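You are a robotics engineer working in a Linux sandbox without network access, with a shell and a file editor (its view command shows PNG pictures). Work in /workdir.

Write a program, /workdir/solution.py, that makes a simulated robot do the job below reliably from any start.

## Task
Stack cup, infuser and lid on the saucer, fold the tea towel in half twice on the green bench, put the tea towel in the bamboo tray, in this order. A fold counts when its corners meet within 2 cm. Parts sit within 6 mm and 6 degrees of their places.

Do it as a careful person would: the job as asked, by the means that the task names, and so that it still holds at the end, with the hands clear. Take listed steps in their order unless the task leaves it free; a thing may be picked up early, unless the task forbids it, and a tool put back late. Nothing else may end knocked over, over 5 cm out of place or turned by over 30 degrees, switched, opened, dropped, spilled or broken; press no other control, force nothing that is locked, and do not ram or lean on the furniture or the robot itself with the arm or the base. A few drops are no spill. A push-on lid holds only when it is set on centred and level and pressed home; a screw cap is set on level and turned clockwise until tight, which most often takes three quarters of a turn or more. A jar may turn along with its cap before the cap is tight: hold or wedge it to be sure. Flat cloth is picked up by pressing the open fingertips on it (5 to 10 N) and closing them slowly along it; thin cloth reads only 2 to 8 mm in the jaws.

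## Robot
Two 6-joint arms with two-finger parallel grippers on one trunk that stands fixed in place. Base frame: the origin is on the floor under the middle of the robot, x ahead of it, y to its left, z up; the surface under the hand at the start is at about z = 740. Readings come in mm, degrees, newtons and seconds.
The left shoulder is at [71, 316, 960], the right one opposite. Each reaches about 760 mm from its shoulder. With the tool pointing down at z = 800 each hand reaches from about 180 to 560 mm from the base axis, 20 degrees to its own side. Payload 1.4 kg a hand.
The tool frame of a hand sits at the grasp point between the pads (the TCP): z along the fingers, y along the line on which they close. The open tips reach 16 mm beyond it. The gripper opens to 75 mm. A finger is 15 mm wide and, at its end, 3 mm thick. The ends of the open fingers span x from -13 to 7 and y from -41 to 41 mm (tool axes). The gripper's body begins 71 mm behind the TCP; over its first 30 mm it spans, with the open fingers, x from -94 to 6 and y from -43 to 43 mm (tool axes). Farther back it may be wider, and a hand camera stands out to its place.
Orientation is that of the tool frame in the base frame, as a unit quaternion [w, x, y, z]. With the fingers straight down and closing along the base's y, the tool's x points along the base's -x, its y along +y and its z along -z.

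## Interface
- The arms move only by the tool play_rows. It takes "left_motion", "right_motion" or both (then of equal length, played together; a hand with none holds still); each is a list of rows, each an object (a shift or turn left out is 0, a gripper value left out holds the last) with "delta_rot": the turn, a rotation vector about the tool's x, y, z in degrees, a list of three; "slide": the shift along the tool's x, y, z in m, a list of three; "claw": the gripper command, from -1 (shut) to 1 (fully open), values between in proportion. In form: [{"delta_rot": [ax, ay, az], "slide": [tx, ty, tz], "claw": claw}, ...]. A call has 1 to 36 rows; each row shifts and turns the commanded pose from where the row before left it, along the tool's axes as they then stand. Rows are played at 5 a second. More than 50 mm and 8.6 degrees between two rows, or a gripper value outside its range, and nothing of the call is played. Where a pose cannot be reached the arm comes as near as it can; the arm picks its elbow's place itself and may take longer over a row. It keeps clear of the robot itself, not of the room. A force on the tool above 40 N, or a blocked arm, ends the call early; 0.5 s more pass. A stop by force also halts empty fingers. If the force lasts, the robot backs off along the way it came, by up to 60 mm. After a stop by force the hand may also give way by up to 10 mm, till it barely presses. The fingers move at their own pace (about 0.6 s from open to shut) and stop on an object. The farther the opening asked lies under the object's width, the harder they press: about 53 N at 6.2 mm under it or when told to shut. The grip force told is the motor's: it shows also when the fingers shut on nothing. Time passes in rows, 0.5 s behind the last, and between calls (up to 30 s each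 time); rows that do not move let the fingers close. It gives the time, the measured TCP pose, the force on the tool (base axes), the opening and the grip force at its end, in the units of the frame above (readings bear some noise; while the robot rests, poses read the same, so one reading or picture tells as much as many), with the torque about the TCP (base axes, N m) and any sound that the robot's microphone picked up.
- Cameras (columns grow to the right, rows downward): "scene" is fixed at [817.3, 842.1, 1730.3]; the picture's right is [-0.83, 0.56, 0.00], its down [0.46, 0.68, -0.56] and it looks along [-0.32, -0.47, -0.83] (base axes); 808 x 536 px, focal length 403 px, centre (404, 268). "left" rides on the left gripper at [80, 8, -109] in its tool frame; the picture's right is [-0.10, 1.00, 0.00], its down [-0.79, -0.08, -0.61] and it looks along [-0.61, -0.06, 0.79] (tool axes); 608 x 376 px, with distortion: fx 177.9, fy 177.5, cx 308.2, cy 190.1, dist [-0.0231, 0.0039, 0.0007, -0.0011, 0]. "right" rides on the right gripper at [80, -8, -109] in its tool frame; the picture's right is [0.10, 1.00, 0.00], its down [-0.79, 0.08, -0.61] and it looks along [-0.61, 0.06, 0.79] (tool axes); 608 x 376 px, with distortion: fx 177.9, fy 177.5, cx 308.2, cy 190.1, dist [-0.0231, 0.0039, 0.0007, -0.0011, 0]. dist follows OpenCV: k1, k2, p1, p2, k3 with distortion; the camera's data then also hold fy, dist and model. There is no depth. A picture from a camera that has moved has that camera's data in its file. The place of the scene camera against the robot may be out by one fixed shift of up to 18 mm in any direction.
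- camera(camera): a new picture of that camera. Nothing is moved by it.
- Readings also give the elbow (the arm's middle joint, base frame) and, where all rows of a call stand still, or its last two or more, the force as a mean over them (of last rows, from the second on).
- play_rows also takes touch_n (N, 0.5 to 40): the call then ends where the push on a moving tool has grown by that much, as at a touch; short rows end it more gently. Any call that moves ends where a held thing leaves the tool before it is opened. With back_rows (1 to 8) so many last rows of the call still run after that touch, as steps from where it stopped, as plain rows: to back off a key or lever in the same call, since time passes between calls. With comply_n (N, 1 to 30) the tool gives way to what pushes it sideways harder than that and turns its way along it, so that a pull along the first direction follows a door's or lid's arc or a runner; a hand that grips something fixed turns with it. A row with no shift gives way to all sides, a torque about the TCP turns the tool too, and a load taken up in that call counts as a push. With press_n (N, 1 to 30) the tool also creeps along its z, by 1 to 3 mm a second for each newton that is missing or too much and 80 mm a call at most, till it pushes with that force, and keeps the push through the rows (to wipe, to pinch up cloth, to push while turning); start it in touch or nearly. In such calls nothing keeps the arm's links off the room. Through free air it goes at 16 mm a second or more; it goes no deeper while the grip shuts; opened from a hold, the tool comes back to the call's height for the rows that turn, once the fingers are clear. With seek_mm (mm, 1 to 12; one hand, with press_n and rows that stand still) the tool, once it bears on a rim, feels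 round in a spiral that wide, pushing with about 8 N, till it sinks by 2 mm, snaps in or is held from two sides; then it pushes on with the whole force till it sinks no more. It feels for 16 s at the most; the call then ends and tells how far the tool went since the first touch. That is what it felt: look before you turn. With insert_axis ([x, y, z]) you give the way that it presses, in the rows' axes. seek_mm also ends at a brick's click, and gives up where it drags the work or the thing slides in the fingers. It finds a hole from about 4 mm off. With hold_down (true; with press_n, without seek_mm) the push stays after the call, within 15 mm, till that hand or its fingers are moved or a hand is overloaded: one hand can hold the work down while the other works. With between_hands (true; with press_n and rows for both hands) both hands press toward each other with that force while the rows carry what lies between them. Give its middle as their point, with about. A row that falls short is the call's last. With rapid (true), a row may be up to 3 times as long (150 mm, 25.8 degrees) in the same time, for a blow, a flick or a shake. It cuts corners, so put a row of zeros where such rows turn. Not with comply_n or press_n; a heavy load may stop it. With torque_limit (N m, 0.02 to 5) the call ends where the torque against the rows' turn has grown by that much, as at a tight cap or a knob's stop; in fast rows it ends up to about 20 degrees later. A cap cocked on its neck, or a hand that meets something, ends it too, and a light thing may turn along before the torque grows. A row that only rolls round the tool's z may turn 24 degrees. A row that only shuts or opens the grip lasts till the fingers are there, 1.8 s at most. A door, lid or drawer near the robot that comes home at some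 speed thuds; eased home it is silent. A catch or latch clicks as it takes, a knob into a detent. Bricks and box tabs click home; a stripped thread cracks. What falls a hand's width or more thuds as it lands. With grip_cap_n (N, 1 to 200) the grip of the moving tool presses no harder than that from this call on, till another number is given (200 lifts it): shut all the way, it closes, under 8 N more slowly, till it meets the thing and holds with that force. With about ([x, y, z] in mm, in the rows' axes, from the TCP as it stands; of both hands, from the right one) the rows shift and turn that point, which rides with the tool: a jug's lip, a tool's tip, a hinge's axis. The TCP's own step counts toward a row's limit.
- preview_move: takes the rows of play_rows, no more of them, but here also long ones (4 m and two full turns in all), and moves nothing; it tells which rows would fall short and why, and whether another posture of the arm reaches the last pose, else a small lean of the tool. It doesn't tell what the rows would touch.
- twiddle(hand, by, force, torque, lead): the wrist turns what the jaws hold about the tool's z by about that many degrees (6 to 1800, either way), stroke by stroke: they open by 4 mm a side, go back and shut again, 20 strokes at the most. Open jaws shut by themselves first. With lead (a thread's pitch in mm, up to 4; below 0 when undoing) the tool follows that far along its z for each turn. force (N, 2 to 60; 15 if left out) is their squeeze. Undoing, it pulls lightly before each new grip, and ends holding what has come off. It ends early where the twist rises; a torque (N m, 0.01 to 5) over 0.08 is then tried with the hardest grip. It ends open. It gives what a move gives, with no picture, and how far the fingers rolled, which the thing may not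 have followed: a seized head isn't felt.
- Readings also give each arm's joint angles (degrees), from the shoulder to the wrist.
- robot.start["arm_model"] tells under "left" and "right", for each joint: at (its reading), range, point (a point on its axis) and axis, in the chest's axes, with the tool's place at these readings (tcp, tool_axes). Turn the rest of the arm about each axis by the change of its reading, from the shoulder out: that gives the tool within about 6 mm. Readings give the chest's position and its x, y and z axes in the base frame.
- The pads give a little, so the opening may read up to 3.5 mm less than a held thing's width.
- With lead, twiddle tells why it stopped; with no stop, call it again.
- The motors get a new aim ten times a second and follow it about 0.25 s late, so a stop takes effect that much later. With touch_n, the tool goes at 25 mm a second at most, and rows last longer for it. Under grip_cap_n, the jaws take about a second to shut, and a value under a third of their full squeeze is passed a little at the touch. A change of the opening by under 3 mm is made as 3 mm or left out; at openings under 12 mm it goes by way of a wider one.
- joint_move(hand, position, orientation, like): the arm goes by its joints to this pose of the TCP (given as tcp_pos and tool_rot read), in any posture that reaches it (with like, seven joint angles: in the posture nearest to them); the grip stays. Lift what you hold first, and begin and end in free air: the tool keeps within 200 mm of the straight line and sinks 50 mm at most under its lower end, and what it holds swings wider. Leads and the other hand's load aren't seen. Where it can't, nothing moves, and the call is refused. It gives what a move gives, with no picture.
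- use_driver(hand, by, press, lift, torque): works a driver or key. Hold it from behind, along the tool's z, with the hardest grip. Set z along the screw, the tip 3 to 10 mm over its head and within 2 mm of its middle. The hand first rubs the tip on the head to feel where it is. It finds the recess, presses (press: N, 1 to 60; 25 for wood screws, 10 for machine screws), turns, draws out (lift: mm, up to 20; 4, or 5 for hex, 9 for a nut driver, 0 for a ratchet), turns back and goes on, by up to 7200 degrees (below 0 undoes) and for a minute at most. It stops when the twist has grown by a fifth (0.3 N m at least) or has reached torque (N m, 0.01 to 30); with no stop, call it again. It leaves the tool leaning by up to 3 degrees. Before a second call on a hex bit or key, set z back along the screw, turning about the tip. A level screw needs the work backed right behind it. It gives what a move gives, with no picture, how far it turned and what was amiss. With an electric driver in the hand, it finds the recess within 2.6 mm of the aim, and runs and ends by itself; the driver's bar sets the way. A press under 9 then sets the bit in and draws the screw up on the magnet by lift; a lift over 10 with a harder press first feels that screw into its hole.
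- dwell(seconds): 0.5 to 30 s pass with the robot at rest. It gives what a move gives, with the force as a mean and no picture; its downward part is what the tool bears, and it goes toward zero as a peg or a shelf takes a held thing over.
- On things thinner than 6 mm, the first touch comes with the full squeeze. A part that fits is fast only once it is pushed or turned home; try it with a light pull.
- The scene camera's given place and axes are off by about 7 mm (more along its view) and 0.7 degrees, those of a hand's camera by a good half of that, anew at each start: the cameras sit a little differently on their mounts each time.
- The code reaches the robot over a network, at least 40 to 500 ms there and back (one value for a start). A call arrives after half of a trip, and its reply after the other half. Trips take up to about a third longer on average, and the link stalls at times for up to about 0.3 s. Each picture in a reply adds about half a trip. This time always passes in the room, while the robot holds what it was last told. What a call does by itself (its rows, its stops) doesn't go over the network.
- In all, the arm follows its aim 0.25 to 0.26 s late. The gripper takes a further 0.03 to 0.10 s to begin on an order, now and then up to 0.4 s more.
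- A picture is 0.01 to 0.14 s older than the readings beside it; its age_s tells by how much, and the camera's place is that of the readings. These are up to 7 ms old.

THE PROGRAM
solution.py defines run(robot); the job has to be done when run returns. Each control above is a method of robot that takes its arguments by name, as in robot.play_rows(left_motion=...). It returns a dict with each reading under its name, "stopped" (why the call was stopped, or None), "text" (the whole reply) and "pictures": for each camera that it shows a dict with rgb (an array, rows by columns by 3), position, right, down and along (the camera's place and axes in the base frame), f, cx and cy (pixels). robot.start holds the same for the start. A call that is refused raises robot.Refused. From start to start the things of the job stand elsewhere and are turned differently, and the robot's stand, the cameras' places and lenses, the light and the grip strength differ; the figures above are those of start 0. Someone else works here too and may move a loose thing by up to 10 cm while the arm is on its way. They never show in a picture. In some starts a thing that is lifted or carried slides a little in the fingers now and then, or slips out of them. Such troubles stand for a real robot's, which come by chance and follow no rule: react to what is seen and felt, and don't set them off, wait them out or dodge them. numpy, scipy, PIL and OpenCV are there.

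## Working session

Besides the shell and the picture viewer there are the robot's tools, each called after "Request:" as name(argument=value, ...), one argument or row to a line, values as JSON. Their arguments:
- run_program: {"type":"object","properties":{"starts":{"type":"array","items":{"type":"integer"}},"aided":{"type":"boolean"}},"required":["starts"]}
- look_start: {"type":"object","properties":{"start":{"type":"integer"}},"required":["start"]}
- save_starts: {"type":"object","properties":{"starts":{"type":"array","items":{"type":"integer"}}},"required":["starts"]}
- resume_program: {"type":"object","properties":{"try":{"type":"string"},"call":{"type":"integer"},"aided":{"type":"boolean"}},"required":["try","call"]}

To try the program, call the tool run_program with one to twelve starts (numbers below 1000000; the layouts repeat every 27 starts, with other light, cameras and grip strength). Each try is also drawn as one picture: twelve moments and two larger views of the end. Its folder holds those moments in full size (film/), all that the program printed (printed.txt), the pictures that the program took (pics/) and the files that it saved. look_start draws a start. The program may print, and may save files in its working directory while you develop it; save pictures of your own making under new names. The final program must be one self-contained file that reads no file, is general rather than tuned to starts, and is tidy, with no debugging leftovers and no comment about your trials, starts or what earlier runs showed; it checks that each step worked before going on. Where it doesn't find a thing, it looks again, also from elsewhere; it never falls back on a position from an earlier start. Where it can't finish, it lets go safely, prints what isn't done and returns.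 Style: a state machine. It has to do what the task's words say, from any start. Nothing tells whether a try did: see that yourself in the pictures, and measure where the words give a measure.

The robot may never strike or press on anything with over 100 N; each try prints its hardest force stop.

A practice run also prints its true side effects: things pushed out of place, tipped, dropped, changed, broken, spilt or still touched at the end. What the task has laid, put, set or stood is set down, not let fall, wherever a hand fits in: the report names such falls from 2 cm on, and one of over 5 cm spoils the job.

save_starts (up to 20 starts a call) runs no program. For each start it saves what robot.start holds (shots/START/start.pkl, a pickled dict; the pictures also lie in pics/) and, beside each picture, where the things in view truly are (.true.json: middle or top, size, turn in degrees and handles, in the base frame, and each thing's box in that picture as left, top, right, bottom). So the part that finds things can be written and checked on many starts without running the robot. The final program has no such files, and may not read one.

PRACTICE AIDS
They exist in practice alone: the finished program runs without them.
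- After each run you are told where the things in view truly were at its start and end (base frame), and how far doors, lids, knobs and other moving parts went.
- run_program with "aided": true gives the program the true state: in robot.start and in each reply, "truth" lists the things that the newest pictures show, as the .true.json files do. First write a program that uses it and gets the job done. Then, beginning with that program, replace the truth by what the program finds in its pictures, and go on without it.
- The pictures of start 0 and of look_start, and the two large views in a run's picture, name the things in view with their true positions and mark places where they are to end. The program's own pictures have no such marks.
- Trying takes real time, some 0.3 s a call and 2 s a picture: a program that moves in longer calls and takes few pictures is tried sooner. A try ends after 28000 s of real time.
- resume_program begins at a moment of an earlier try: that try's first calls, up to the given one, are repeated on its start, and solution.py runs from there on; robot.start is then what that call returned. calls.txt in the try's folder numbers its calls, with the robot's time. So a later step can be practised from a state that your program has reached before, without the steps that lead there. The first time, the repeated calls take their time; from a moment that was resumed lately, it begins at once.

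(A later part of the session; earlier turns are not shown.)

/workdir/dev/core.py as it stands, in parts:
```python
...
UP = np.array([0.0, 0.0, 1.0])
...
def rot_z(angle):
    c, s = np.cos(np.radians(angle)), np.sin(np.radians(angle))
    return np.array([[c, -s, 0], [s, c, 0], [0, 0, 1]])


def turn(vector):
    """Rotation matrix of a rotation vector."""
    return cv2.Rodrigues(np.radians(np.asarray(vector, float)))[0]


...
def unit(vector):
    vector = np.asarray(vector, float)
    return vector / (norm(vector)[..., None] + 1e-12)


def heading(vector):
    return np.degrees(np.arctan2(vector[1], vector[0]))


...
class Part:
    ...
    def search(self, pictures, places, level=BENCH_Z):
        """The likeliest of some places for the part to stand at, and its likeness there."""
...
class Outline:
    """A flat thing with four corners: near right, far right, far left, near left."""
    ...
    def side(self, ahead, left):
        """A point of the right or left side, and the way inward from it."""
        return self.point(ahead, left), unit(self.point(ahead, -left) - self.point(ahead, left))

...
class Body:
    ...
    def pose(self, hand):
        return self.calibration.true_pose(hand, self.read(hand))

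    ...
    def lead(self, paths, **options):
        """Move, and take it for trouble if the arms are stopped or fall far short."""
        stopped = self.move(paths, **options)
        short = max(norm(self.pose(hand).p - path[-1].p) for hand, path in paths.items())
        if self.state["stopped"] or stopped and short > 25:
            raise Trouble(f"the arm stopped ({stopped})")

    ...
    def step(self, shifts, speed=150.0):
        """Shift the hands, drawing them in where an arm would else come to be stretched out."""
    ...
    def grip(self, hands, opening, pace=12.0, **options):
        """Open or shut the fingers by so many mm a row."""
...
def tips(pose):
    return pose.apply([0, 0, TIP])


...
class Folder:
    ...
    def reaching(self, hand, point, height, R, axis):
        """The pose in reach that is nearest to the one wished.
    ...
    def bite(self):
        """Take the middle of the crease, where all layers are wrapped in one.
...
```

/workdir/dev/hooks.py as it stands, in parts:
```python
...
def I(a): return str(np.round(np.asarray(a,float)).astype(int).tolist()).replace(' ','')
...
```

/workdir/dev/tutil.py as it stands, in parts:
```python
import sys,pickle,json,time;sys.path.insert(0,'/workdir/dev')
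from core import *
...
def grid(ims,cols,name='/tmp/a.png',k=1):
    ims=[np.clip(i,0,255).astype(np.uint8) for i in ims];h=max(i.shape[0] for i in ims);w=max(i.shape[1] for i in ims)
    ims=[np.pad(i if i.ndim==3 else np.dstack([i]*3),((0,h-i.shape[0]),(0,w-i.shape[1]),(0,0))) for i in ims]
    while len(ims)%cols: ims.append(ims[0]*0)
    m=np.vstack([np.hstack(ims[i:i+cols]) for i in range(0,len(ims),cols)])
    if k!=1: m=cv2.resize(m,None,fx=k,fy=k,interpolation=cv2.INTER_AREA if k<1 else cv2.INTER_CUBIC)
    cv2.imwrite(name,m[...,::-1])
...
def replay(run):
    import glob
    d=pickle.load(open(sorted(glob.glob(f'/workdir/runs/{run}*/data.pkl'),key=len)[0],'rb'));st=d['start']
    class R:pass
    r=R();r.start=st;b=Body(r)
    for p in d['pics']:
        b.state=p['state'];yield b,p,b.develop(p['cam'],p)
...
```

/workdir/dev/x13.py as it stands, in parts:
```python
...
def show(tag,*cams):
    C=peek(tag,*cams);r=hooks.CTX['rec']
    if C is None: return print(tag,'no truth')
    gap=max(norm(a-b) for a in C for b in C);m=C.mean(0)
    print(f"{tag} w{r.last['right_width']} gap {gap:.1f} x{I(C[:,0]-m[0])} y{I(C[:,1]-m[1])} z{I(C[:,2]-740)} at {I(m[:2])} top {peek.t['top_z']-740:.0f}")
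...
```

```bash
cd /workdir; cat > /tmp/bt.py <<'E'
import sys,glob,pickle,numpy as np
for d in sorted(sum([glob.glob(f'/workdir/runs/{r}_start*') for r in sys.argv[1:]],[])):
    try: L=pickle.load(open(d+'/data.pkl','rb'))['log']
    except: continue
    t=0;o=[]
    for e in L:
        if e is None: continue
        n,k,r,tag=e
        if n=='play_rows' and 'press_n' in k and 'left_motion' not in k and len(k['right_motion'])>7 and any('slide' in x and 'claw' in x for x in k['right_motion']) or (n=='play_rows' and k.get('press_n')==12.0):
            o.append(f"{len(k['right_motion'])}r {r['t']-t:.1f}s w{r['right_width']} F{r['right_wrist_force']} M{r['right_moment']} z{r['right_tcp_pos'][2]} {r['stopped'] or ''}")
            txt=r['text']
        t=r.get('t',t)
    if o: print(d.split('/')[-1],' | '.join(o))
print(txt)
E
python3 /tmp/bt.py 144 146
python3 - <<'E'
import glob
for d in sorted(glob.glob('/workdir/runs/149_*')+glob.glob('/workdir/runs/150_*')):
    T=[float(l.split()[1]) for l in open(d+'/calls.txt') if l[0].isdigit()];print(d[-3:],[round(b-a,1) for a,b in zip(T[-14:-7],T[-13:-6])])
E
```

```text
144_start162 6r 2.0s w66.2 F[2.5, 0.5, 14.3] M[-0.42, -0.06, 0.03] z756.9  | 18r 4.4s w8.9 F[2.8, -7.0, 13.1] M[-0.19, -0.1, -0.01] z757.9 
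144_start166 6r 2.1s w66.2 F[-1.5, 0.3, 11.3] M[-0.36, -0.11, -0.02] z756.0  | 18r 4.8s w3.2 F[0.8, -3.8, 13.6] M[-0.08, -0.1, 0.01] z755.1 
144_start170 6r 2.0s w65.9 F[1.6, 1.5, 15.4] M[-0.48, -0.02, 0.04] z756.0  | 18r 9.2s w4.3 F[-0.9, -2.9, 14.2] M[-0.07, -0.01, 0.0] z756.4 
144_start171 6r 2.2s w66.2 F[2.7, 0.3, 14.7] M[-0.41, -0.02, 0.1] z757.2  | 18r 9.3s w4.1 F[-0.5, -3.8, 11.9] M[-0.05, -0.1, 0.0] z758.0 
144_start172 6r 1.7s w65.8 F[2.4, 0.2, 13.5] M[-0.42, 0.03, 0.05] z756.4  | 18r 4.4s w4.0 F[-1.0, -2.6, 12.8] M[0.01, -0.02, -0.04] z754.7 
144_start181 6r 1.8s w65.9 F[1.3, 1.4, 13.5] M[-0.42, -0.04, 0.02] z756.0  | 18r 4.5s w3.6 F[-1.3, -2.1, 11.8] M[-0.04, -0.08, 0.0] z753.7 
144_start183 6r 2.0s w65.9 F[0.8, 0.2, 15.4] M[-0.37, -0.02, 0.03] z755.2  | 18r 9.2s w7.3 F[-1.1, -3.7, 12.9] M[0.09, 0.01, -0.04] z753.9 
144_start185 6r 2.1s w66.1 F[0.8, 0.2, 12.9] M[-0.31, -0.14, 0.03] z758.3  | 18r 5.0s w3.4 F[-0.2, -3.1, 11.1] M[0.04, -0.17, -0.03] z758.3 
144_start188 6r 1.8s w66.2 F[0.5, 0.9, 13.2] M[-0.41, -0.1, 0.05] z755.5  | 18r 8.9s w4.3 F[0.0, -3.2, 13.3] M[-0.03, -0.01, -0.01] z754.3 
146_start54 6r 2.0s w66.3 F[-1.4, -1.3, 13.0] M[-0.36, -0.15, 0.0] z756.9  | 18r 4.4s w6.6 F[-0.8, -3.6, 12.5] M[0.05, -0.06, 0.0] z759.8 
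146_start55 6r 1.9s w66.0 F[2.4, 0.2, 12.6] M[-0.47, 0.03, 0.0] z757.7  | 18r 4.7s w4.0 F[-2.2, -3.1, 12.2] M[-0.06, -0.06, 0.02] z759.5 
146_start57 6r 2.0s w66.2 F[1.7, 1.0, 14.0] M[-0.45, -0.02, 0.02] z755.3  | 18r 4.3s w5.2 F[2.5, -8.0, 12.3] M[-0.2, -0.04, -0.08] z753.9 
146_start58 6r 1.7s w65.6 F[2.4, 0.4, 14.1] M[-0.35, 0.06, 0.05] z755.8  | 18r 4.2s w9.0 F[0.0, -5.7, 12.6] M[-0.12, -0.04, -0.05] z755.3 
146_start60 6r 1.8s w65.8 F[0.6, 0.3, 13.1] M[-0.45, -0.06, 0.04] z756.8  | 18r 4.3s w3.9 F[-2.5, -3.3, 11.7] M[-0.01, -0.15, 0.0] z757.4 
146_start64 6r 2.1s w65.9 F[-1.7, 0.6, 13.4] M[-0.38, -0.04, 0.05] z756.1  | 18r 4.4s w6.3 F[0.3, -3.1, 12.8] M[0.08, 0.0, -0.03] z757.2 
146_start67 6r 1.8s w65.8 F[-1.8, 0.5, 13.5] M[-0.34, 0.03, 0.04] z755.7  | 18r 9.0s w4.4 F[-0.3, -2.9, 13.9] M[-0.09, -0.06, -0.05] z756.6 
146_start69 6r 1.8s w65.4 F[1.9, 0.5, 13.7] M[-0.39, -0.11, 0.07] z758.6  | 18r 4.2s w7.4 F[-1.8, -4.8, 11.7] M[-0.09, -0.21, -0.08] z756.5 
146_start72 6r 2.2s w65.5 F[2.4, 0.5, 13.3] M[-0.36, 0.02, 0.0] z755.8  | 18r 4.5s w4.0 F[-0.9, -3.8, 14.9] M[-0.08, -0.05, 0.03] z753.4 
146_start76 6r 1.8s w65.6 F[1.5, 0.2, 14.7] M[-0.41, 0.08, 0.04] z757.7  | 18r 4.3s w6.7 F[0.8, -3.9, 12.7] M[0.02, 0.08, 0.01] z763.3 
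146_start78 6r 1.9s w65.9 F[1.1, 1.1, 13.7] M[-0.38, -0.11, 0.04] z758.1  | 18r 4.2s w3.8 F[-1.3, -2.8, 12.8] M[-0.03, -0.1, 0.01] z758.2 
t: 326.6
left_tcp_pos: [304.2, 132.5, 975.9]
left_tool_rot: [0.018, 0.074, 0.997, -0.021]
left_wrist_force: [1.7, 0.0, -0.6]
left_mean force: [1.42, -0.61, 0.14]
left_moment: [-0.02, 0.0, 0.02]
left_width: 48.3
left_grasp_force: 0.1
left_joint angles: [30.6, 11.4, 0.0, 92.6, 73.2, 88.8, 22.1]
left_elbow: [122.1, 263.0, 1218.8]
right_tcp_pos: [438.5, -240.9, 758.2]
right_tool_rot: [-0.039, 0.009, 0.981, 0.189]
right_wrist_force: [-1.3, -2.8, 12.8]
right_mean force: [-0.86, -3.32, 12.43]
right_moment: [-0.03, -0.1, 0.01]
right_width: 3.8
right_grasp_force: 56.7
right_joint angles: [-0.4, 52.6, 0.0, 84.4, 47.7, 68.2, -0.2]
right_elbow: [290.0, -302.0, 1119.9]
right joints allow a turn about the tool's z of: [120.0, -120.0]
chest position: [-0.1, 0.0, 959.8]
chest axes: [[1.0, 0.0, 0.0002], [0.0, 1.0, 0.0], [-0.0002, 0.0, 1.0]]
200 [1.0, 1.9, 9.0, 3.1, 3.1, 2.7, 1.2]
201 [1.0, 1.8, 4.6, 2.8, 3.2, 1.8, 1.2]
202 [1.0, 1.9, 9.1, 2.7, 3.3, 1.7, 1.3]
203 [1.2, 2.0, 9.2, 2.9, 3.4, 1.8, 1.5]
204 [2.6, 0.4, 0.6, 0.6, 2.2, 0.3, 0.5]
205 [1.4, 2.2, 4.5, 2.8, 3.4, 2.1, 1.6]
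206 [1.1, 2.0, 4.3, 2.5, 3.8, 2.4, 1.4]
207 [1.2, 2.0, 9.2, 3.0, 3.2, 2.1, 1.3]
208 [1.1, 1.7, 4.3, 2.6, 3.0, 1.9, 1.2]
209 [1.2, 2.0, 9.1, 2.6, 3.2, 1.9, 1.4]
210 [1.0, 1.8, 4.2, 2.6, 3.0, 1.8, 1.1]
211 [1.0, 1.8, 9.0, 2.6, 3.3, 1.7, 1.3]
212 [1.1, 1.8, 4.6, 3.5, 3.1, 1.6, 1.2]
213 [1.0, 1.8, 9.0, 2.6, 3.0, 1.7, 1.2]
214 [1.2, 2.0, 9.2, 2.8, 3.4, 1.8, 1.4]
215 [1.0, 1.9, 4.6, 3.2, 3.0, 1.7, 1.2]
216 [1.1, 1.9, 4.7, 2.8, 3.1, 1.9, 1.4]
217 [1.0, 1.7, 4.6, 2.8, 3.0, 1.6, 1.1]
218 [1.0, 1.8, 4.6, 2.6, 3.2, 1.8, 1.2]
219 [1.2, 2.0, 4.4, 2.6, 3.4, 2.0, 1.4]
220 [1.0, 1.8, 4.6, 3.7, 3.0, 1.8, 1.4]
221 [1.3, 2.2, 4.9, 3.0, 3.4, 2.1, 1.6]
222 [1.2, 1.9, 4.7, 2.7, 3.1, 2.0, 1.3]
223 [1.0, 1.7, 5.0, 2.6, 3.2, 1.6, 1.1]
```

Request:
resume_program(
  try="150_start219",
  call=218,
  aided=true,
)

```text
start 219: the program ran to its end; ended at 310 s after 36 calls; force stops 0; side effects: none; picture: runs/151_start219/film.png
truly, at the start (base frame, mm): saucer middle [475.0, 334.0, 748.0], turned -93.0 degrees; infuser cup middle [268.0, 405.0, 776.0], turned 66.0 degrees; steel infuser middle [715.0, 350.0, 769.0], turned -149.0 degrees; cup lid middle [452.0, 471.0, 755.0], turned 133.0 degrees; tea towel middle [471.0, 16.0, 741.0], its own corners [[325.0, -216.0, 741.0], [636.0, -207.0, 741.0], [619.0, 250.0, 741.0], [305.0, 238.0, 743.0]], 99% lying open; green bench top [545.0, 0.0, 740.0], turned -90.0 degrees; linen tray top [395.0, -370.0, 745.0], turned -90.0 degrees
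truly, at the end (base frame, mm): saucer middle [475.0, 334.0, 748.0], turned -93.0 degrees; infuser cup middle [483.0, 346.0, 781.0], turned 58.0 degrees; steel infuser middle [475.0, 335.0, 802.0], turned -164.0 degrees; cup lid middle [476.0, 335.0, 840.0], turned 143.0 degrees; tea towel middle [393.0, -368.0, 750.0], its own corners [[497.0, -295.0, 746.0], [513.0, -313.0, 749.0], [516.0, -313.0, 746.0], [504.0, -293.0, 748.0]], 25% lying open; green bench top [545.0, 0.0, 740.0], turned -90.0 degrees; linen tray top [395.0, -370.0, 745.0], turned -90.0 degrees; bamboo tray middle [395.0, -370.0, 755.0], turned -90.0 degrees
VARIANT dict(run='150_start219',do='base')
before w47.9 gap 14.5 x[-6,1,4,0] y[-6,-1,4,3] z[1,6,4,2] at [512,-34] top 17
bitten w4.0 gap 13.3 x[-7,1,5,1] y[-3,-3,2,4] z[1,6,4,3] at [518,-51] top 35
end w35.8 gap 26.2 x[-11,6,9,-4] y[8,-9,-9,10] z[6,9,6,8] at [515,-301] top 42
tray [403,-368,740]
```

```bash
cd /workdir; ls -d runs/15[1-9]*
```

```text
runs/151_start219
```

```bash
cd /workdir; cat > /tmp/u.py <<'E'
# u RUNS cols [tags]: zoomed pictures of dev runs around the towel
import sys,glob;sys.path.insert(0,'/workdir/dev')
from tutil import *
import core
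ims=[]
for run in sys.argv[1].split(','):
    d=pickle.load(open(sorted(glob.glob(f'/workdir/runs/{run}*/data.pkl'),key=len)[0],'rb'))
    for p in d['pics']:
        if len(sys.argv)>3 and f"{p['cam'][0]}:{p['tag']}" not in sys.argv[3].split(',') and p['cam'][0] not in sys.argv[3].split(','): continue
        T=p.get('truth');T=T and {a['name']:a for a in (T['things'] if isinstance(T,dict) else T)}
        im=np.clip(np.array(p['rgb'])*1.25,0,255).astype(np.uint8);h,w=im.shape[:2]
        if not T or 'tea towel' not in T: continue
        c=np.array(T['tea towel']['middle'])-p['position'];z=c@p['along'];f=p['f'];u,v=p['cx']+f*c@p['right']/z,p['cy']+f*c@p['down']/z
        r=min(f*170/z,170);M=np.array([[190/r,0,190-190/r*u],[0,190/r,150-190/r*v]]);im=cv2.warpAffine(im,M,(380,300),flags=cv2.INTER_CUBIC)
        im=np.ascontiguousarray(im[::-1,::-1] if p['cam']!='scene' else im)
        cv2.putText(im,f"{run[:3]} {p['cam'][0]}{p['call']} {p['tag']}",(5,14),0,.45,(255,255,0),1);ims.append(im)
grid(ims,int(sys.argv[2]))
E
python3 /tmp/u.py 151 4 r:before,s:before,r:bitten,l:bitten,s:bitten,r:end,s:end; cat runs/151_start219/notes.txt | cut -c1-200 | tail; cat runs/151_start219/calls.txt | tail -20 | tr '\n' ' '
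```

```text
[13 275] tray [403,-368] yaw 0.5 d[297,296] w[223,224]
[13 275] towel [400,-114] yaw -1.0 d[228,229] w[175,174] || GAP 14.5 [[-6,-6,-2],[1,-1,3],[4,4,1],[0,3,-1]] at [512,-34,743] top 757.0
[19 279] towel [400,-113] yaw -0.6 d[232,231] w[175,177] || GAP 14.5 [[-6,-6,-2],[1,-1,3],[4,4,1],[0,3,-1]] at [512,-33,743] top 757.0
[19 279] bite at [399.2,-139.3,740.0] [-0.0,-1.0,0.0]
[25 288] pressed [-0.2,-1.0,-4.0]
[26 297] !BITTEN 4.00
[30 301] towed 3.70
[31 305] towed 3.70
[34 309] !END
235 279.6 s camera 236 280.1 s camera 237 280.5 s camera 238 281.9 s play_rows 239 283.0 s play_rows 240 284.0 s play_rows 241 284.9 s play_rows 242 286.1 s play_rows 243 288.1 s play_rows 244 297.3 s play_rows 245 297.6 s camera 246 298.0 s camera 247 298.4 s camera 248 301.4 s play_rows 249 304.6 s play_rows 250 306.4 s play_rows 251 307.8 s play_rows 252 309.2 s play_rows 253 309.5 s camera 254 310.0 s camera Traceback (most recent call last):
  File "/tmp/u.py", line 13, in <module>
    c=np.array(T['tea towel']['middle'])-p['position'];z=c@p['along'];f=p['f'];u,v=p['cx']+f*c@p['right']/z,p['cy']+f*c@p['down']/z
               ~~~~~~~~~~~~~~^^^^^^^^^^
KeyError: 'middle'
```

View /tmp/a.png

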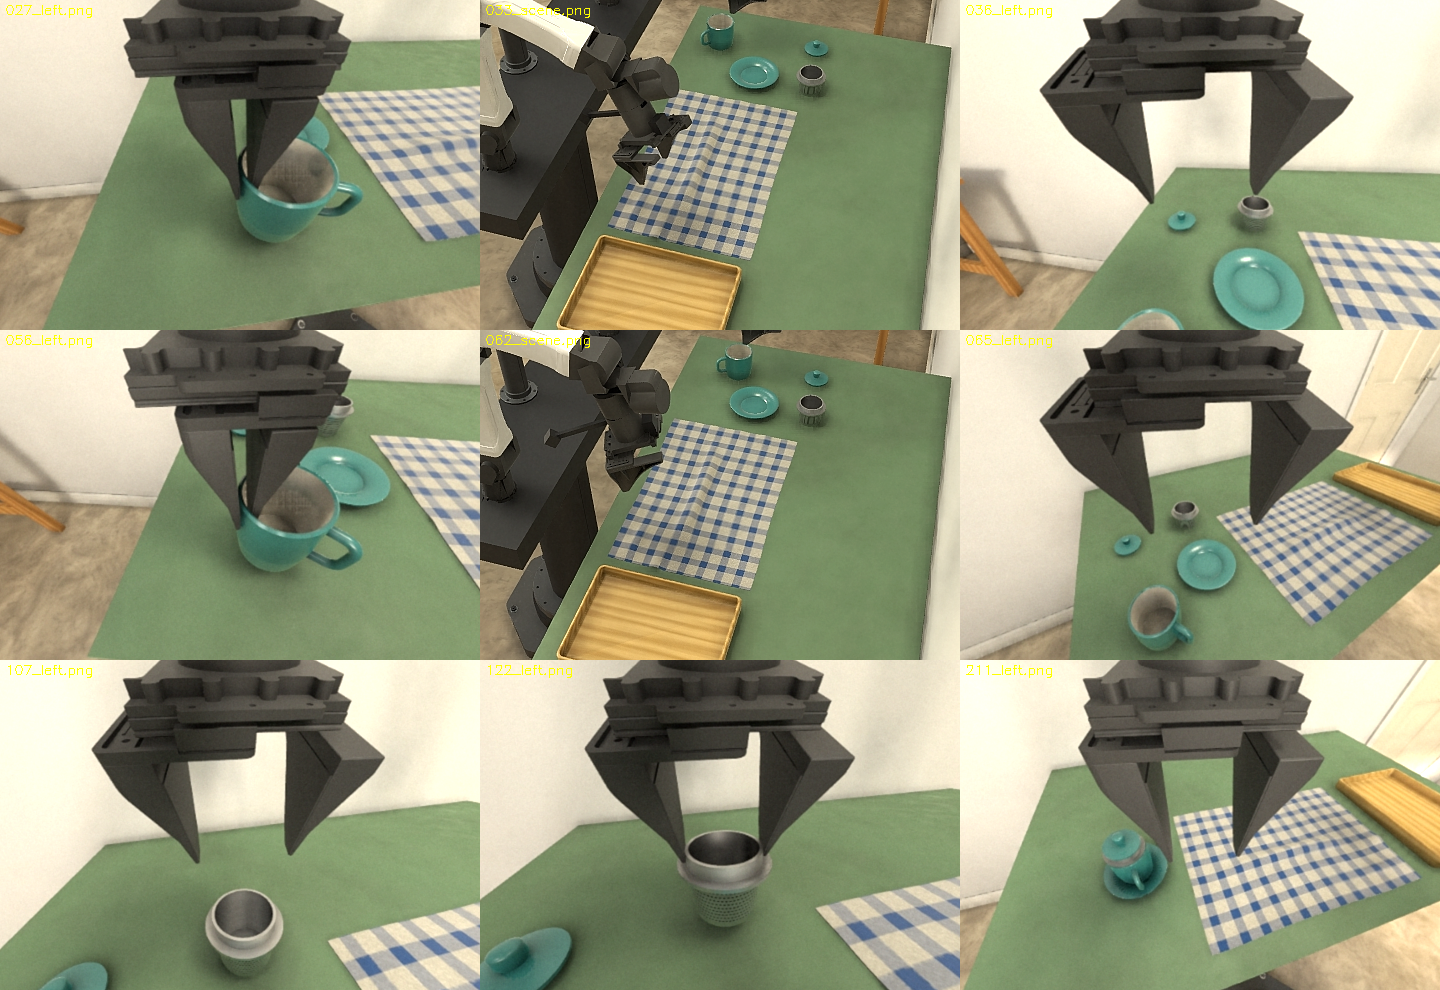

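```bash
cd /workdir; python3 - <<'E'
import pickle
d=pickle.load(open('/workdir/runs/151_start219/data.pkl','rb'));T=d['pics'][-1]['truth'];T=T['things'] if isinstance(T,dict) else T
print([t for t in T if t['name']=='tea towel'])
E
sed -i "s/np.array(T\['tea towel'\]\['middle'\])/np.array(T['tea towel'].get('centre') or T['tea towel'].get('center') or T['tea towel']['pos'])/" /tmp/u.py; python3 /tmp/u.py 151 4 r:before,s:before,r:bitten,l:bitten,s:bitten,r:end,s:end
```

```text
[{'name': 'tea towel', 'centre': [393.0, -368.0, 750.0], 'corners': [[284.0, -446.0, 750.0], [483.0, -450.0, 746.0], [504.0, -293.0, 748.0], [276.0, -292.0, 755.0]], 'top_z': 782.0, 'own_corners': [[497.0, -295.0, 746.0], [513.0, -313.0, 749.0], [516.0, -313.0, 746.0], [504.0, -293.0, 748.0]], 'lies_open': 0.25}]
```

View /tmp/a.png

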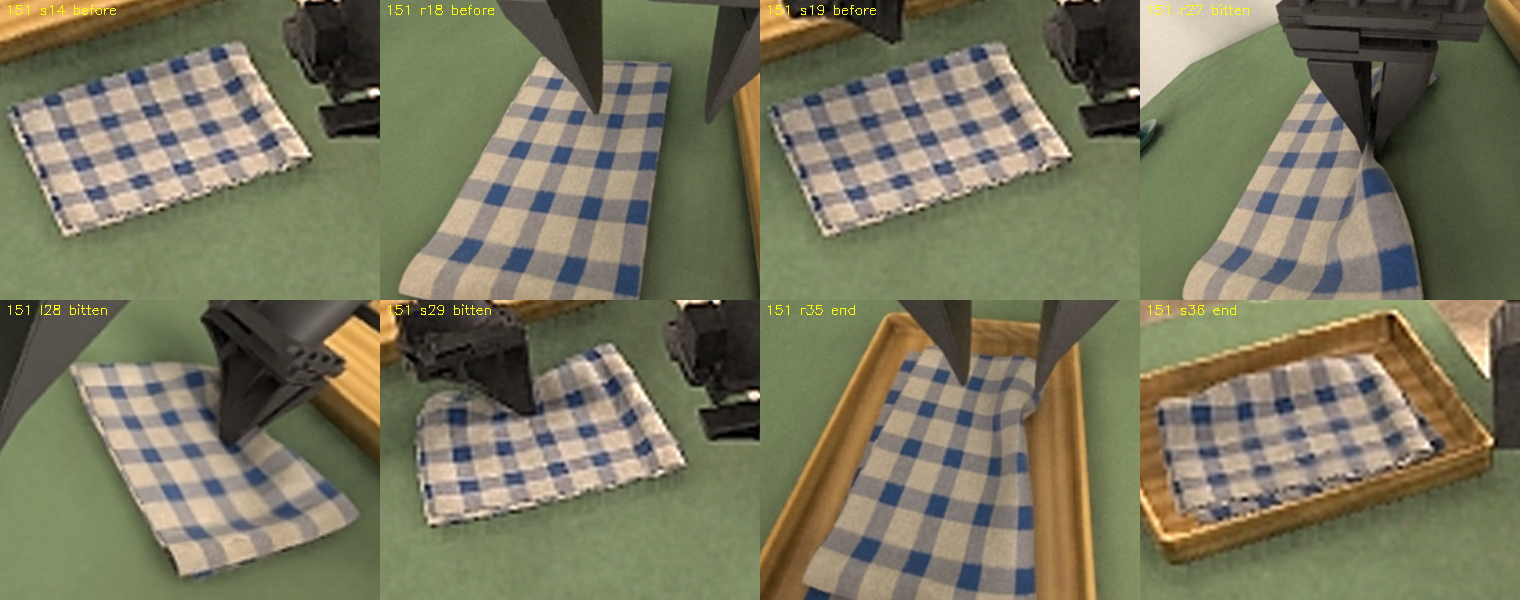

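```bash
cd /workdir; cat > dev/x14.py <<'E'
from xr import *
from x13 import show
ARC0=((-70,45),(-20,60),(30,60),(80,50),(129,32),(154,12))
def tow(b,f,arc=ARC0,lean=0,speed=80,peeks=0,dx=0,open_=36,first=(4,16),cams=(),**k):
    for a,v in k.items(): setattr(core,a,v)
    hand='right'
    if f.grasps is None:
        if dx:
            face=Outline.facing
            Outline.facing=lambda s,w:(lambda e,o:(e+[dx,0,0],o))(*face(s,w))
        f.bite();show('bitten')
    start,(wall,way)=tips(f.grasps[hand]),f.tray.side(0,1);ax=np.cross(UP,way)
    R=rot_z(heading(way)-heading(f.crease))@f.grasps[hand].R
    st=[(start+first[0]*way,first[1],lean)]+[(wall+a[0]*way,a[1],a[2] if len(a)>2 else lean) for a in arc]
    path=[f.reaching(hand,p,h,turn(l*ax)@R,ax) for p,h,l in st]
    print('start',I((start-wall)@way),'leans',I([np.degrees(np.arcsin(-p.R[:,2]@way)) for p in path]))
    for leg in ([[p] for p in path] if peeks else (path[:3],path[3:])):
        b.lead({hand:leg},speed=speed)
        if peeks: show(f'{I((tips(b.pose(hand))-wall)@way)}',*cams)
    b.grip([hand],open_,12.);b.step({hand:-50*b.pose(hand).R[:,2]},120);b.step({hand:70*UP});show('end','right')
E
cat > dev/queue.txt <<'E'
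dict(run='150_start219',do='tow',peeks=1,cams=('right','left'))
E
```

```text
(no output)
```

Request:
resume_program(
  try="150_start219",
  call=218,
  aided=true,
)

```text
start 219: the program ran to its end; ended at 308 s after 46 calls; force stops 0; side effects: none; picture: runs/152_start219/film.png
truly, at the start (base frame, mm): saucer middle [475.0, 334.0, 748.0], turned -93.0 degrees; infuser cup middle [268.0, 405.0, 776.0], turned 66.0 degrees; steel infuser middle [715.0, 350.0, 769.0], turned -149.0 degrees; cup lid middle [452.0, 471.0, 755.0], turned 133.0 degrees; tea towel middle [471.0, 16.0, 741.0], its own corners [[325.0, -216.0, 741.0], [636.0, -207.0, 741.0], [619.0, 250.0, 741.0], [305.0, 238.0, 743.0]], 99% lying open; green bench top [545.0, 0.0, 740.0], turned -90.0 degrees; linen tray top [395.0, -370.0, 745.0], turned -90.0 degrees
truly, at the end (base frame, mm): saucer middle [475.0, 334.0, 748.0], turned -93.0 degrees; infuser cup middle [483.0, 346.0, 781.0], turned 58.0 degrees; steel infuser middle [475.0, 335.0, 802.0], turned -164.0 degrees; cup lid middle [476.0, 335.0, 840.0], turned 143.0 degrees; tea towel middle [392.0, -346.0, 749.0], its own corners [[492.0, -265.0, 748.0], [495.0, -278.0, 754.0], [498.0, -265.0, 765.0], [497.0, -265.0, 762.0]], 26% lying open; green bench top [545.0, 0.0, 740.0], turned -90.0 degrees; linen tray top [395.0, -370.0, 745.0], turned -90.0 degrees; bamboo tray middle [395.0, -370.0, 755.0], turned -90.0 degrees
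VARIANT dict(run='150_start219',do='tow',peeks=1,cams=('right','left'))
bitten w9.3 gap 13.9 x[-6,0,5,1] y[-4,-2,4,3] z[1,6,4,2] at [513,-51] top 30
start -115 leans [0,0,0,0,0,0,0]
-120 w8.5 gap 13.8 x[-6,0,4,1] y[-5,-1,4,3] z[1,6,4,2] at [513,-23] top 42
-71 w8.5 gap 17.1 x[-4,-1,4,1] y[-3,-9,7,6] z[1,6,5,3] at [502,-54] top 66
-20 w8.5 gap 18.8 x[-5,-1,4,1] y[-3,-10,8,6] z[1,6,4,3] at [497,-109] top 84
30 w8.5 gap 18.7 x[-4,-1,4,2] y[-3,-11,7,6] z[1,6,5,3] at [496,-156] top 83
80 w8.5 gap 20.3 x[-4,-1,4,2] y[-2,-11,8,6] z[1,8,3,1] at [499,-202] top 75
130 w8.4 gap 16.6 x[-3,-1,3,2] y[1,-5,1,2] z[32,29,44,41] at [504,-263] top 55
153 w8.5 gap 18.0 x[-4,0,2,1] y[3,-10,3,3] z[8,14,25,22] at [503,-266] top 35
end w35.5 gap 18.0 x[-4,0,2,1] y[3,-10,3,3] z[8,14,25,22] at [503,-266] top 30
```

```bash
cd /workdir; python3 - <<'E'
import pickle
d=pickle.load(open('/workdir/runs/152_start219/data.pkl','rb'));print([(p['cam'][0],p['tag']) for p in d['pics']])
E
python3 /tmp/u.py 152 5 l,r
```

```text
[('l', ''), ('r', ''), ('s', ''), ('s', 'bitten'), ('r', '-120'), ('l', '-120'), ('s', '-120'), ('r', '-71'), ('l', '-71'), ('s', '-71'), ('r', '-20'), ('l', '-20'), ('s', '-20'), ('r', '30'), ('l', '30'), ('s', '30'), ('r', '80'), ('l', '80'), ('s', '80'), ('r', '130'), ('l', '130'), ('s', '130'), ('r', '153'), ('l', '153'), ('s', '153'), ('r', 'end'), ('s', 'end')]
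```

View /tmp/a.png

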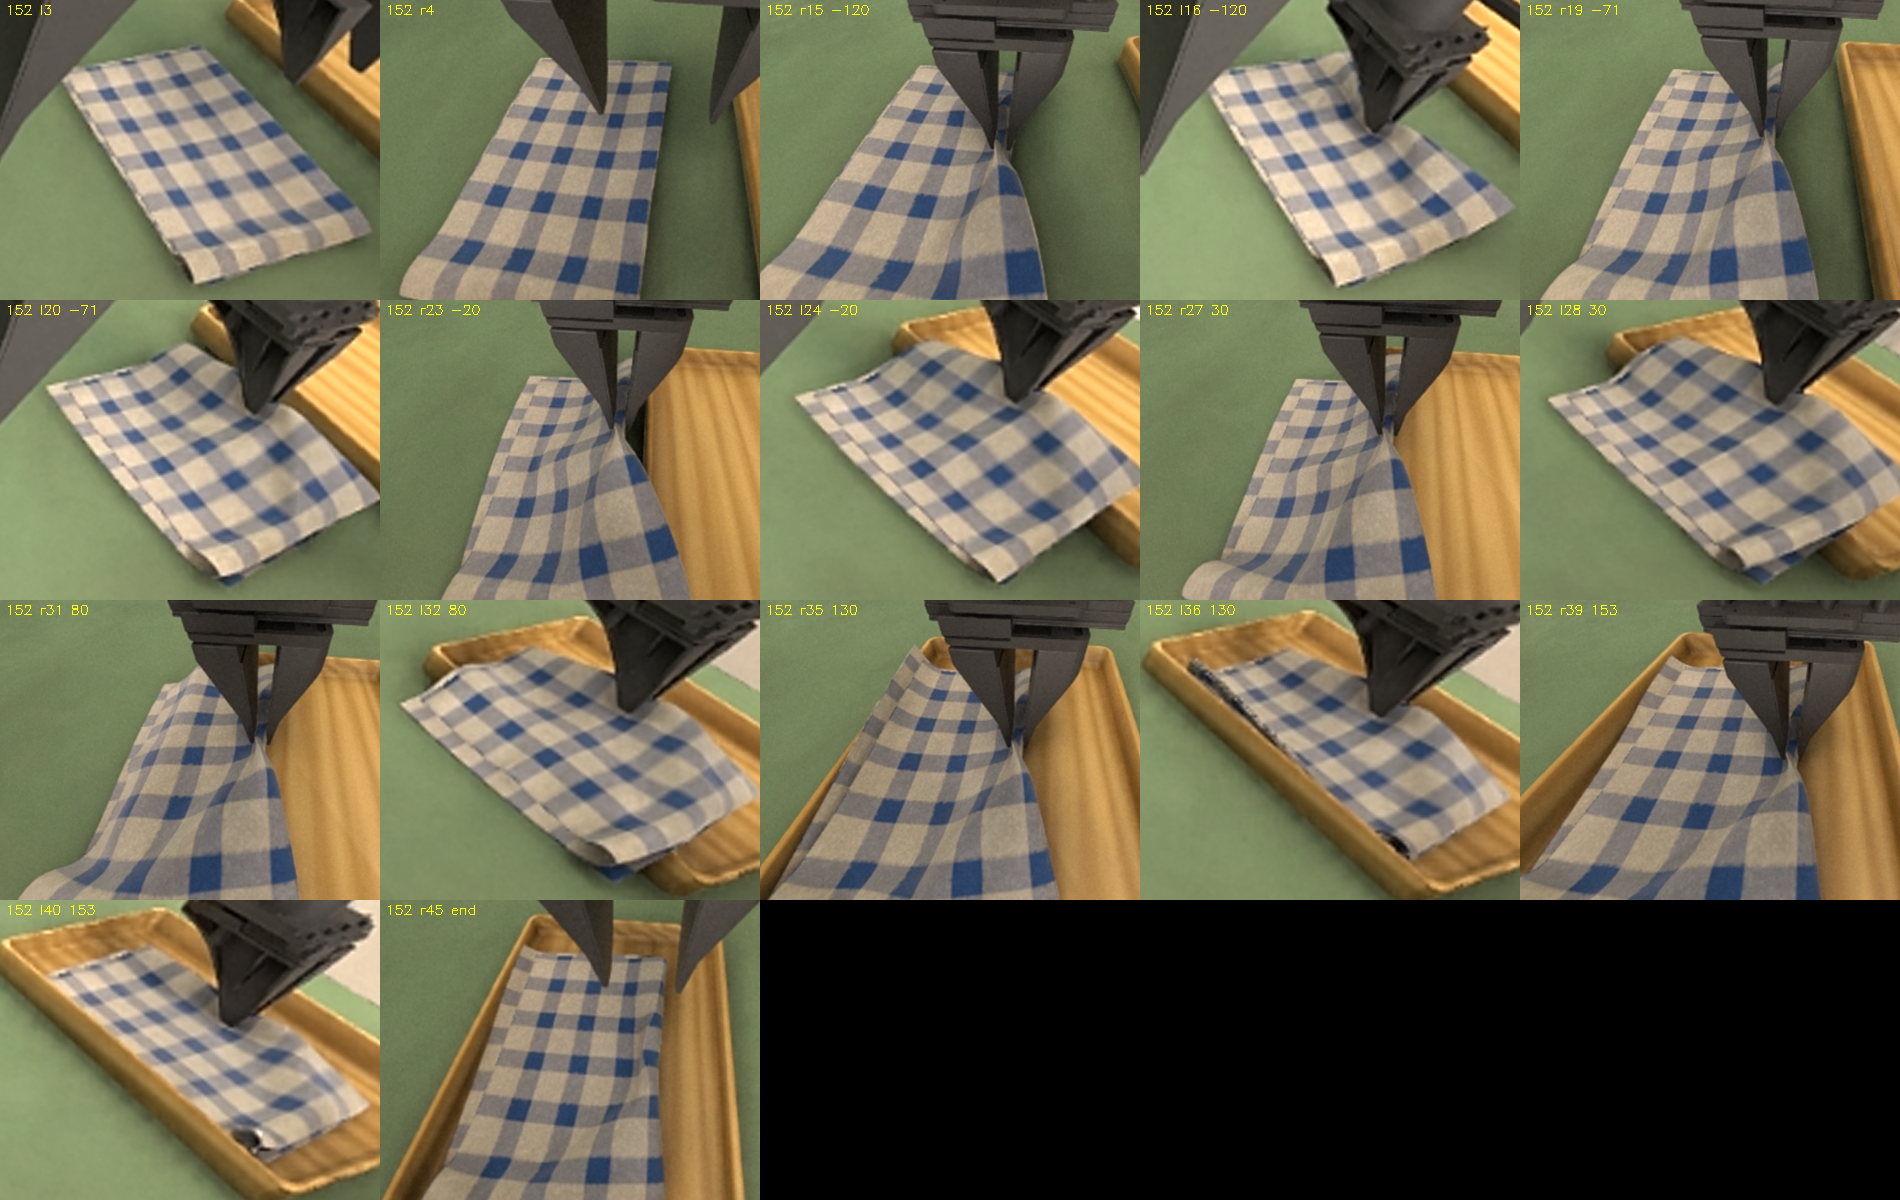

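```bash
cd /workdir; cat > /tmp/zj.py <<'E'
import sys,glob;sys.path.insert(0,'/workdir/dev')
from tutil import *
ims=[]
for spec in sys.argv[2:]:
    run,call=spec.split(':')
    d=pickle.load(open(sorted(glob.glob(f'/workdir/runs/{run}*/data.pkl'),key=len)[0],'rb'))
    for p in d['pics']:
        if p['call']!=int(call): continue
        im=np.clip((np.array(p['rgb'])/255.)**.7*255,0,255).astype(np.uint8)[::-1,::-1]
        im=np.ascontiguousarray(cv2.resize(im[150:290,240:380],None,fx=3.6,fy=3.6,interpolation=cv2.INTER_CUBIC))
        cv2.putText(im,f"{spec} {p['tag']} w{p['state']['right_width']}",(5,14),0,.5,(255,255,0),1);ims.append(im)
grid(ims,int(sys.argv[1]))
E
python3 /tmp/zj.py 3 151:27 152:15 152:19; python3 - <<'E'
import pickle,sys;sys.path.insert(0,'/workdir/dev')
from core import *
for r in('151','152'):
    L=pickle.load(open(f'/workdir/runs/{r}_start219/data.pkl','rb'))['log'];t=0
    for n,k,s,tag in L:
        if n=='play_rows' and 'right_motion' in k and 'left_motion' not in k:
            w,x,y,z=s['right_tool_rot'];R=Rotation.from_quat([x,y,z,w]).as_matrix();p=np.array(s['right_tcp_pos'])+16*R[:,2]
            print(r,len(k['right_motion']),s['t'],p.round(1),round(np.degrees(np.arcsin(R[1,2]))),s['right_width'],s['right_wrist_force'],s['right_moment'],k.get('press_n'))
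E
```

```text
151 5 279.3 [ 390.4 -186.   813.6] 1 65.9 [-0.2, -0.2, 0.1] [-0.08, 0.03, 0.04] None
151 2 281.9 [ 392.1 -171.1  759.9] 2 65.9 [0.6, 0.1, 0.5] [0.0, 0.05, 0.04] None
151 1 283.0 [ 392.  -171.3  756.8] 2 65.9 [-0.4, -0.3, 1.2] [0.0, 0.02, 0.0] None
151 1 284.0 [ 393.4 -172.7  756.8] 2 65.9 [-0.3, -0.2, 0.1] [0.0, -0.03, -0.03] None
151 1 284.9 [ 392.7 -171.7  757.1] 2 65.9 [1.4, 0.4, -0.4] [0.01, 0.0, 0.0] None
151 2 286.1 [ 392.5 -173.   749.9] 1 65.9 [0.3, 0.1, 0.5] [0.03, 0.02, 0.01] None
151 6 288.1 [ 392.1 -173.8  739.4] 1 65.7 [-2.0, 0.9, 13.8] [-0.4, -0.02, 0.01] 12.0
151 18 297.3 [ 387.7 -141.4  737.8] 19 4.0 [0.5, -3.5, 14.4] [0.04, -0.09, -0.05] 12.0
151 10 301.4 [ 399.4 -237.3  793.5] -2 3.7 [2.6, 1.0, -1.9] [-0.01, 0.01, 0.0] None
151 12 304.6 [ 390.6 -413.3  753.3] -2 3.7 [-3.6, 2.3, 0.7] [0.01, -0.02, -0.09] None
151 4 306.4 [ 392.5 -414.7  753. ] -2 35.8 [1.6, -0.4, 0.8] [0.0, 0.02, -0.01] None
151 3 307.8 [ 392.3 -413.3  801.2] -2 35.8 [1.5, 0.0, -0.8] [-0.03, -0.04, -0.02] None
151 3 309.2 [ 393.8 -412.4  872.5] -2 35.8 [0.0, -0.2, -1.0] [0.0, -0.05, 0.02] None
152 5 268.1 [ 389.8 -189.4  813.3] 1 65.9 [-2.0, -1.5, -0.3] [-0.05, 0.03, 0.05] None
152 2 270.7 [ 393.6 -173.4  757.1] 2 65.9 [0.4, -1.5, 1.1] [-0.05, 0.04, 0.05] None
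152 1 271.7 [ 390.8 -173.6  756.1] 2 65.9 [2.6, 0.9, -1.8] [0.0, 0.04, -0.01] None
152 1 272.7 [ 390.9 -174.4  757.8] 2 65.9 [3.3, 1.5, -1.5] [0.02, 0.04, -0.07] None
152 1 273.7 [ 393.5 -173.6  759.1] 2 65.9 [-2.6, -0.3, 1.0] [0.01, -0.02, -0.01] None
152 2 274.9 [ 391.5 -173.9  749.2] 1 65.9 [-2.4, -0.8, 2.1] [0.02, 0.03, 0.01] None
152 6 276.9 [ 391.2 -174.7  739.6] 1 65.8 [3.8, 1.1, 13.0] [-0.4, -0.12, 0.09] 12.0
152 18 281.3 [ 387.8 -155.   738.9] 16 9.3 [2.6, -6.4, 13.6] [-0.14, -0.08, -0.06] 12.0
152 3 283.1 [ 397.4 -136.7  754.2] 1 8.5 [-3.1, -0.9, 0.4] [0.01, 0.0, 0.05] None
152 4 286.0 [ 394.6 -185.8  782.5] -2 8.5 [2.0, 0.7, -1.6] [0.02, 0.0, 0.0] None
152 4 289.1 [ 395.2 -237.1  801.8] -2 8.5 [2.0, 1.4, -0.8] [-0.01, -0.04, 0.01] None
152 4 292.0 [ 392.6 -287.6  800.3] -2 8.5 [3.9, 0.7, -0.8] [-0.06, 0.01, 0.01] None
152 4 294.9 [ 393.6 -337.9  792. ] -2 8.5 [-3.0, 0.0, -0.5] [-0.03, 0.04, -0.02] None
152 4 297.9 [ 393.5 -388.3  772.2] -2 8.4 [-1.7, 1.3, 1.0] [-0.03, 0.01, -0.01] None
152 2 300.4 [ 392.5 -411.2  752.2] -2 8.5 [-1.9, 0.8, 3.1] [-0.01, 0.01, -0.01] None
152 4 303.9 [ 393.5 -411.1  751.2] -2 35.5 [0.8, 0.0, 1.2] [0.01, 0.06, 0.0] None
152 3 305.3 [ 393.4 -411.3  798.9] -2 35.5 [-0.4, 0.5, -1.7] [0.02, -0.02, -0.03] None
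152 3 306.8 [ 393.5 -410.9  868.9] -2 35.5 [-0.3, 0.1, -1.1] [0.01, -0.03, 0.01] None
```

View /tmp/a.png

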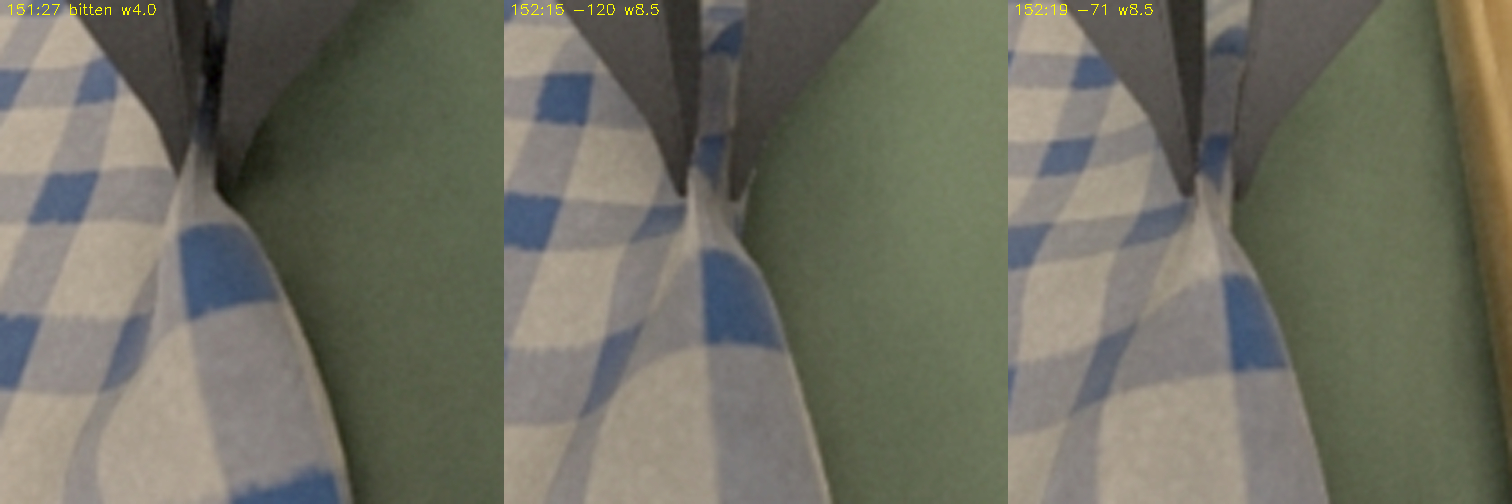

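```bash
cd /workdir; cat > /tmp/bl.py <<'E'
import sys,glob,pickle,re;sys.path.insert(0,'/workdir/dev')
from core import *
def P(s):
    w,x,y,z=s['right_tool_rot'];R=Rotation.from_quat([x,y,z,w]).as_matrix();return np.array(s['right_tcp_pos'])+16*R[:,2],R
for d in sorted(sum([glob.glob(f'/workdir/runs/{r}_start*') for r in sys.argv[1:]],[])):
    try: L=[e for e in pickle.load(open(d+'/data.pkl','rb'))['log'] if e and e[0]=='play_rows']
    except: continue
    G=[(l.split()[2],np.array(eval(re.search(r'GAP \S+ (\S+)',l)[1]))) for l in open(d+'/notes.txt') if 'GAP' in l and ('!FOUND' in l or '!END' in l)]
    k=[i for i,g in enumerate(G) if g[0]=='!END'];dy=(G[k[0]][1]-G[k[0]-1][1]) if k and k[0] else None
    for i,(n,k,s,tag) in enumerate(L):
        if 'press_n' in k and 'left_motion' not in k and len(k['right_motion'])>12 and 'slide' in k['right_motion'][0]:
            (a,Ra),(b,Rb)=P(L[i-1][2]),P(s);out=-unit(Ra[:,1]*[1,1,0])
            print(d.split('/')[-1][:12].ljust(12),f"{s['t']-L[i-1][2]['t']:.1f}s w{s['right_width']} lag {33+(b-a)@out-1.5:5.1f} dz {b[2]-a[2]:4.1f} dx {(b-a)@np.cross(UP,out):4.1f} tilt {np.degrees(np.arcsin(Ra[0,2])):3.0f} M0 {L[i-1][2]['right_moment'][0]} F {s['right_wrist_force']}",'' if dy is None else f"dx{dy[:,0].tolist()} dy{dy[:,1].tolist()}")
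E
python3 /tmp/bl.py 144 146 151 152
```

```text
144_start162 4.4s w8.9 lag  12.5 dz  1.8 dx -4.1 tilt  -2 M0 -0.42 F [2.8, -7.0, 13.1] dx[2, -1, -1, 1] dy[7, -12, 1, 3]
144_start166 4.8s w3.2 lag  -0.4 dz  0.1 dx -3.9 tilt  -0 M0 -0.36 F [0.8, -3.8, 13.6] dx[-1, 2, -1, -1] dy[7, -7, 0, 0]
144_start170 9.2s w4.3 lag  -0.2 dz  1.5 dx -5.8 tilt  -0 M0 -0.48 F [-0.9, -2.9, 14.2] dx[-2, 1, 0, 0] dy[10, -2, -5, -2]
144_start171 9.3s w4.1 lag  -0.2 dz  1.9 dx -5.6 tilt  -2 M0 -0.41 F [-0.5, -3.8, 11.9] dx[-3, 2, 2, -1] dy[10, -1, -7, -1]
144_start172 4.4s w4.0 lag  -0.3 dz -0.7 dx -2.4 tilt   1 M0 -0.42 F [-1.0, -2.6, 12.8] dx[6, -6, -2, 3] dy[11, -6, -5, -1]
144_start181 4.5s w3.6 lag  -0.8 dz -1.4 dx -5.0 tilt   1 M0 -0.42 F [-1.3, -2.1, 11.8] dx[-1, -3, 2, 2] dy[13, -2, -6, -3]
144_start183 9.2s w7.3 lag  -1.5 dz -0.4 dx -5.6 tilt   2 M0 -0.37 F [-1.1, -3.7, 12.9] dx[2, -1, -1, -1] dy[6, 0, -3, -1]
144_start185 5.0s w3.4 lag  -0.4 dz  1.2 dx -3.5 tilt  -5 M0 -0.31 F [-0.2, -3.1, 11.1] dx[1, 0, -1, 1] dy[3, -3, -1, 1]
144_start188 8.9s w4.3 lag  -0.4 dz -0.3 dx -4.0 tilt   1 M0 -0.41 F [0.0, -3.2, 13.3] dx[-4, 2, 3, -1] dy[9, -6, -5, 1]
146_start54  4.4s w6.6 lag  -1.1 dz  4.1 dx -4.9 tilt  -2 M0 -0.36 F [-0.8, -3.6, 12.5] dx[2, -2, 0, -1] dy[7, -2, -3, -2]
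146_start55  4.7s w4.0 lag   0.6 dz  3.0 dx -6.9 tilt   1 M0 -0.47 F [-2.2, -3.1, 12.2] dx[-3, 1, 1, 1] dy[8, -3, -5, -2]
146_start57  4.3s w5.2 lag  20.6 dz -1.0 dx -3.5 tilt  -0 M0 -0.45 F [2.5, -8.0, 12.3] 
146_start58  4.2s w9.0 lag  10.1 dz  0.3 dx -1.8 tilt   0 M0 -0.35 F [0.0, -5.7, 12.6] dx[-1, -1, -1, 1] dy[8, -14, 2, 2]
146_start60  4.3s w3.9 lag  -2.5 dz  1.9 dx -1.4 tilt  -0 M0 -0.45 F [-2.5, -3.3, 11.7] dx[5, -3, -1, 0] dy[7, -5, -1, -1]
146_start64  4.4s w6.3 lag  -2.8 dz  2.2 dx -4.0 tilt   0 M0 -0.38 F [0.3, -3.1, 12.8] dx[3, -1, -1, 0] dy[3, 1, -3, -1]
146_start67  9.0s w4.4 lag   1.0 dz  2.1 dx -3.8 tilt   2 M0 -0.34 F [-0.3, -2.9, 13.9] dx[-2, 0, 1, 0] dy[8, -2, -5, -1]
146_start69  4.2s w7.4 lag   9.5 dz -1.4 dx -3.7 tilt  -5 M0 -0.39 F [-1.8, -4.8, 11.7] dx[3, -4, -1, 1] dy[1, -3, 4, -2]
146_start72  4.5s w4.0 lag   0.2 dz -1.6 dx -2.9 tilt  -0 M0 -0.36 F [-0.9, -3.8, 14.9] dx[2, -1, 0, 1] dy[12, -5, -5, -2]
146_start76  4.3s w6.7 lag  -0.2 dz  6.9 dx -5.0 tilt   4 M0 -0.41 F [0.8, -3.9, 12.7] dx[4, -3, -1, 0] dy[2, 0, -2, -1]
146_start78  4.2s w3.8 lag   0.1 dz  1.2 dx -0.9 tilt  -4 M0 -0.38 F [-1.3, -2.8, 12.8] dx[4, -3, -2, 0] dy[8, -3, -5, 1]
151_start219 9.2s w4.0 lag  -0.7 dz -1.6 dx -5.9 tilt  -0 M0 -0.4 F [0.5, -3.5, 14.4] 
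152_start219 4.4s w9.3 lag  12.0 dz -0.7 dx -4.4 tilt  -1 M0 -0.4 F [2.6, -6.4, 13.6] 
```

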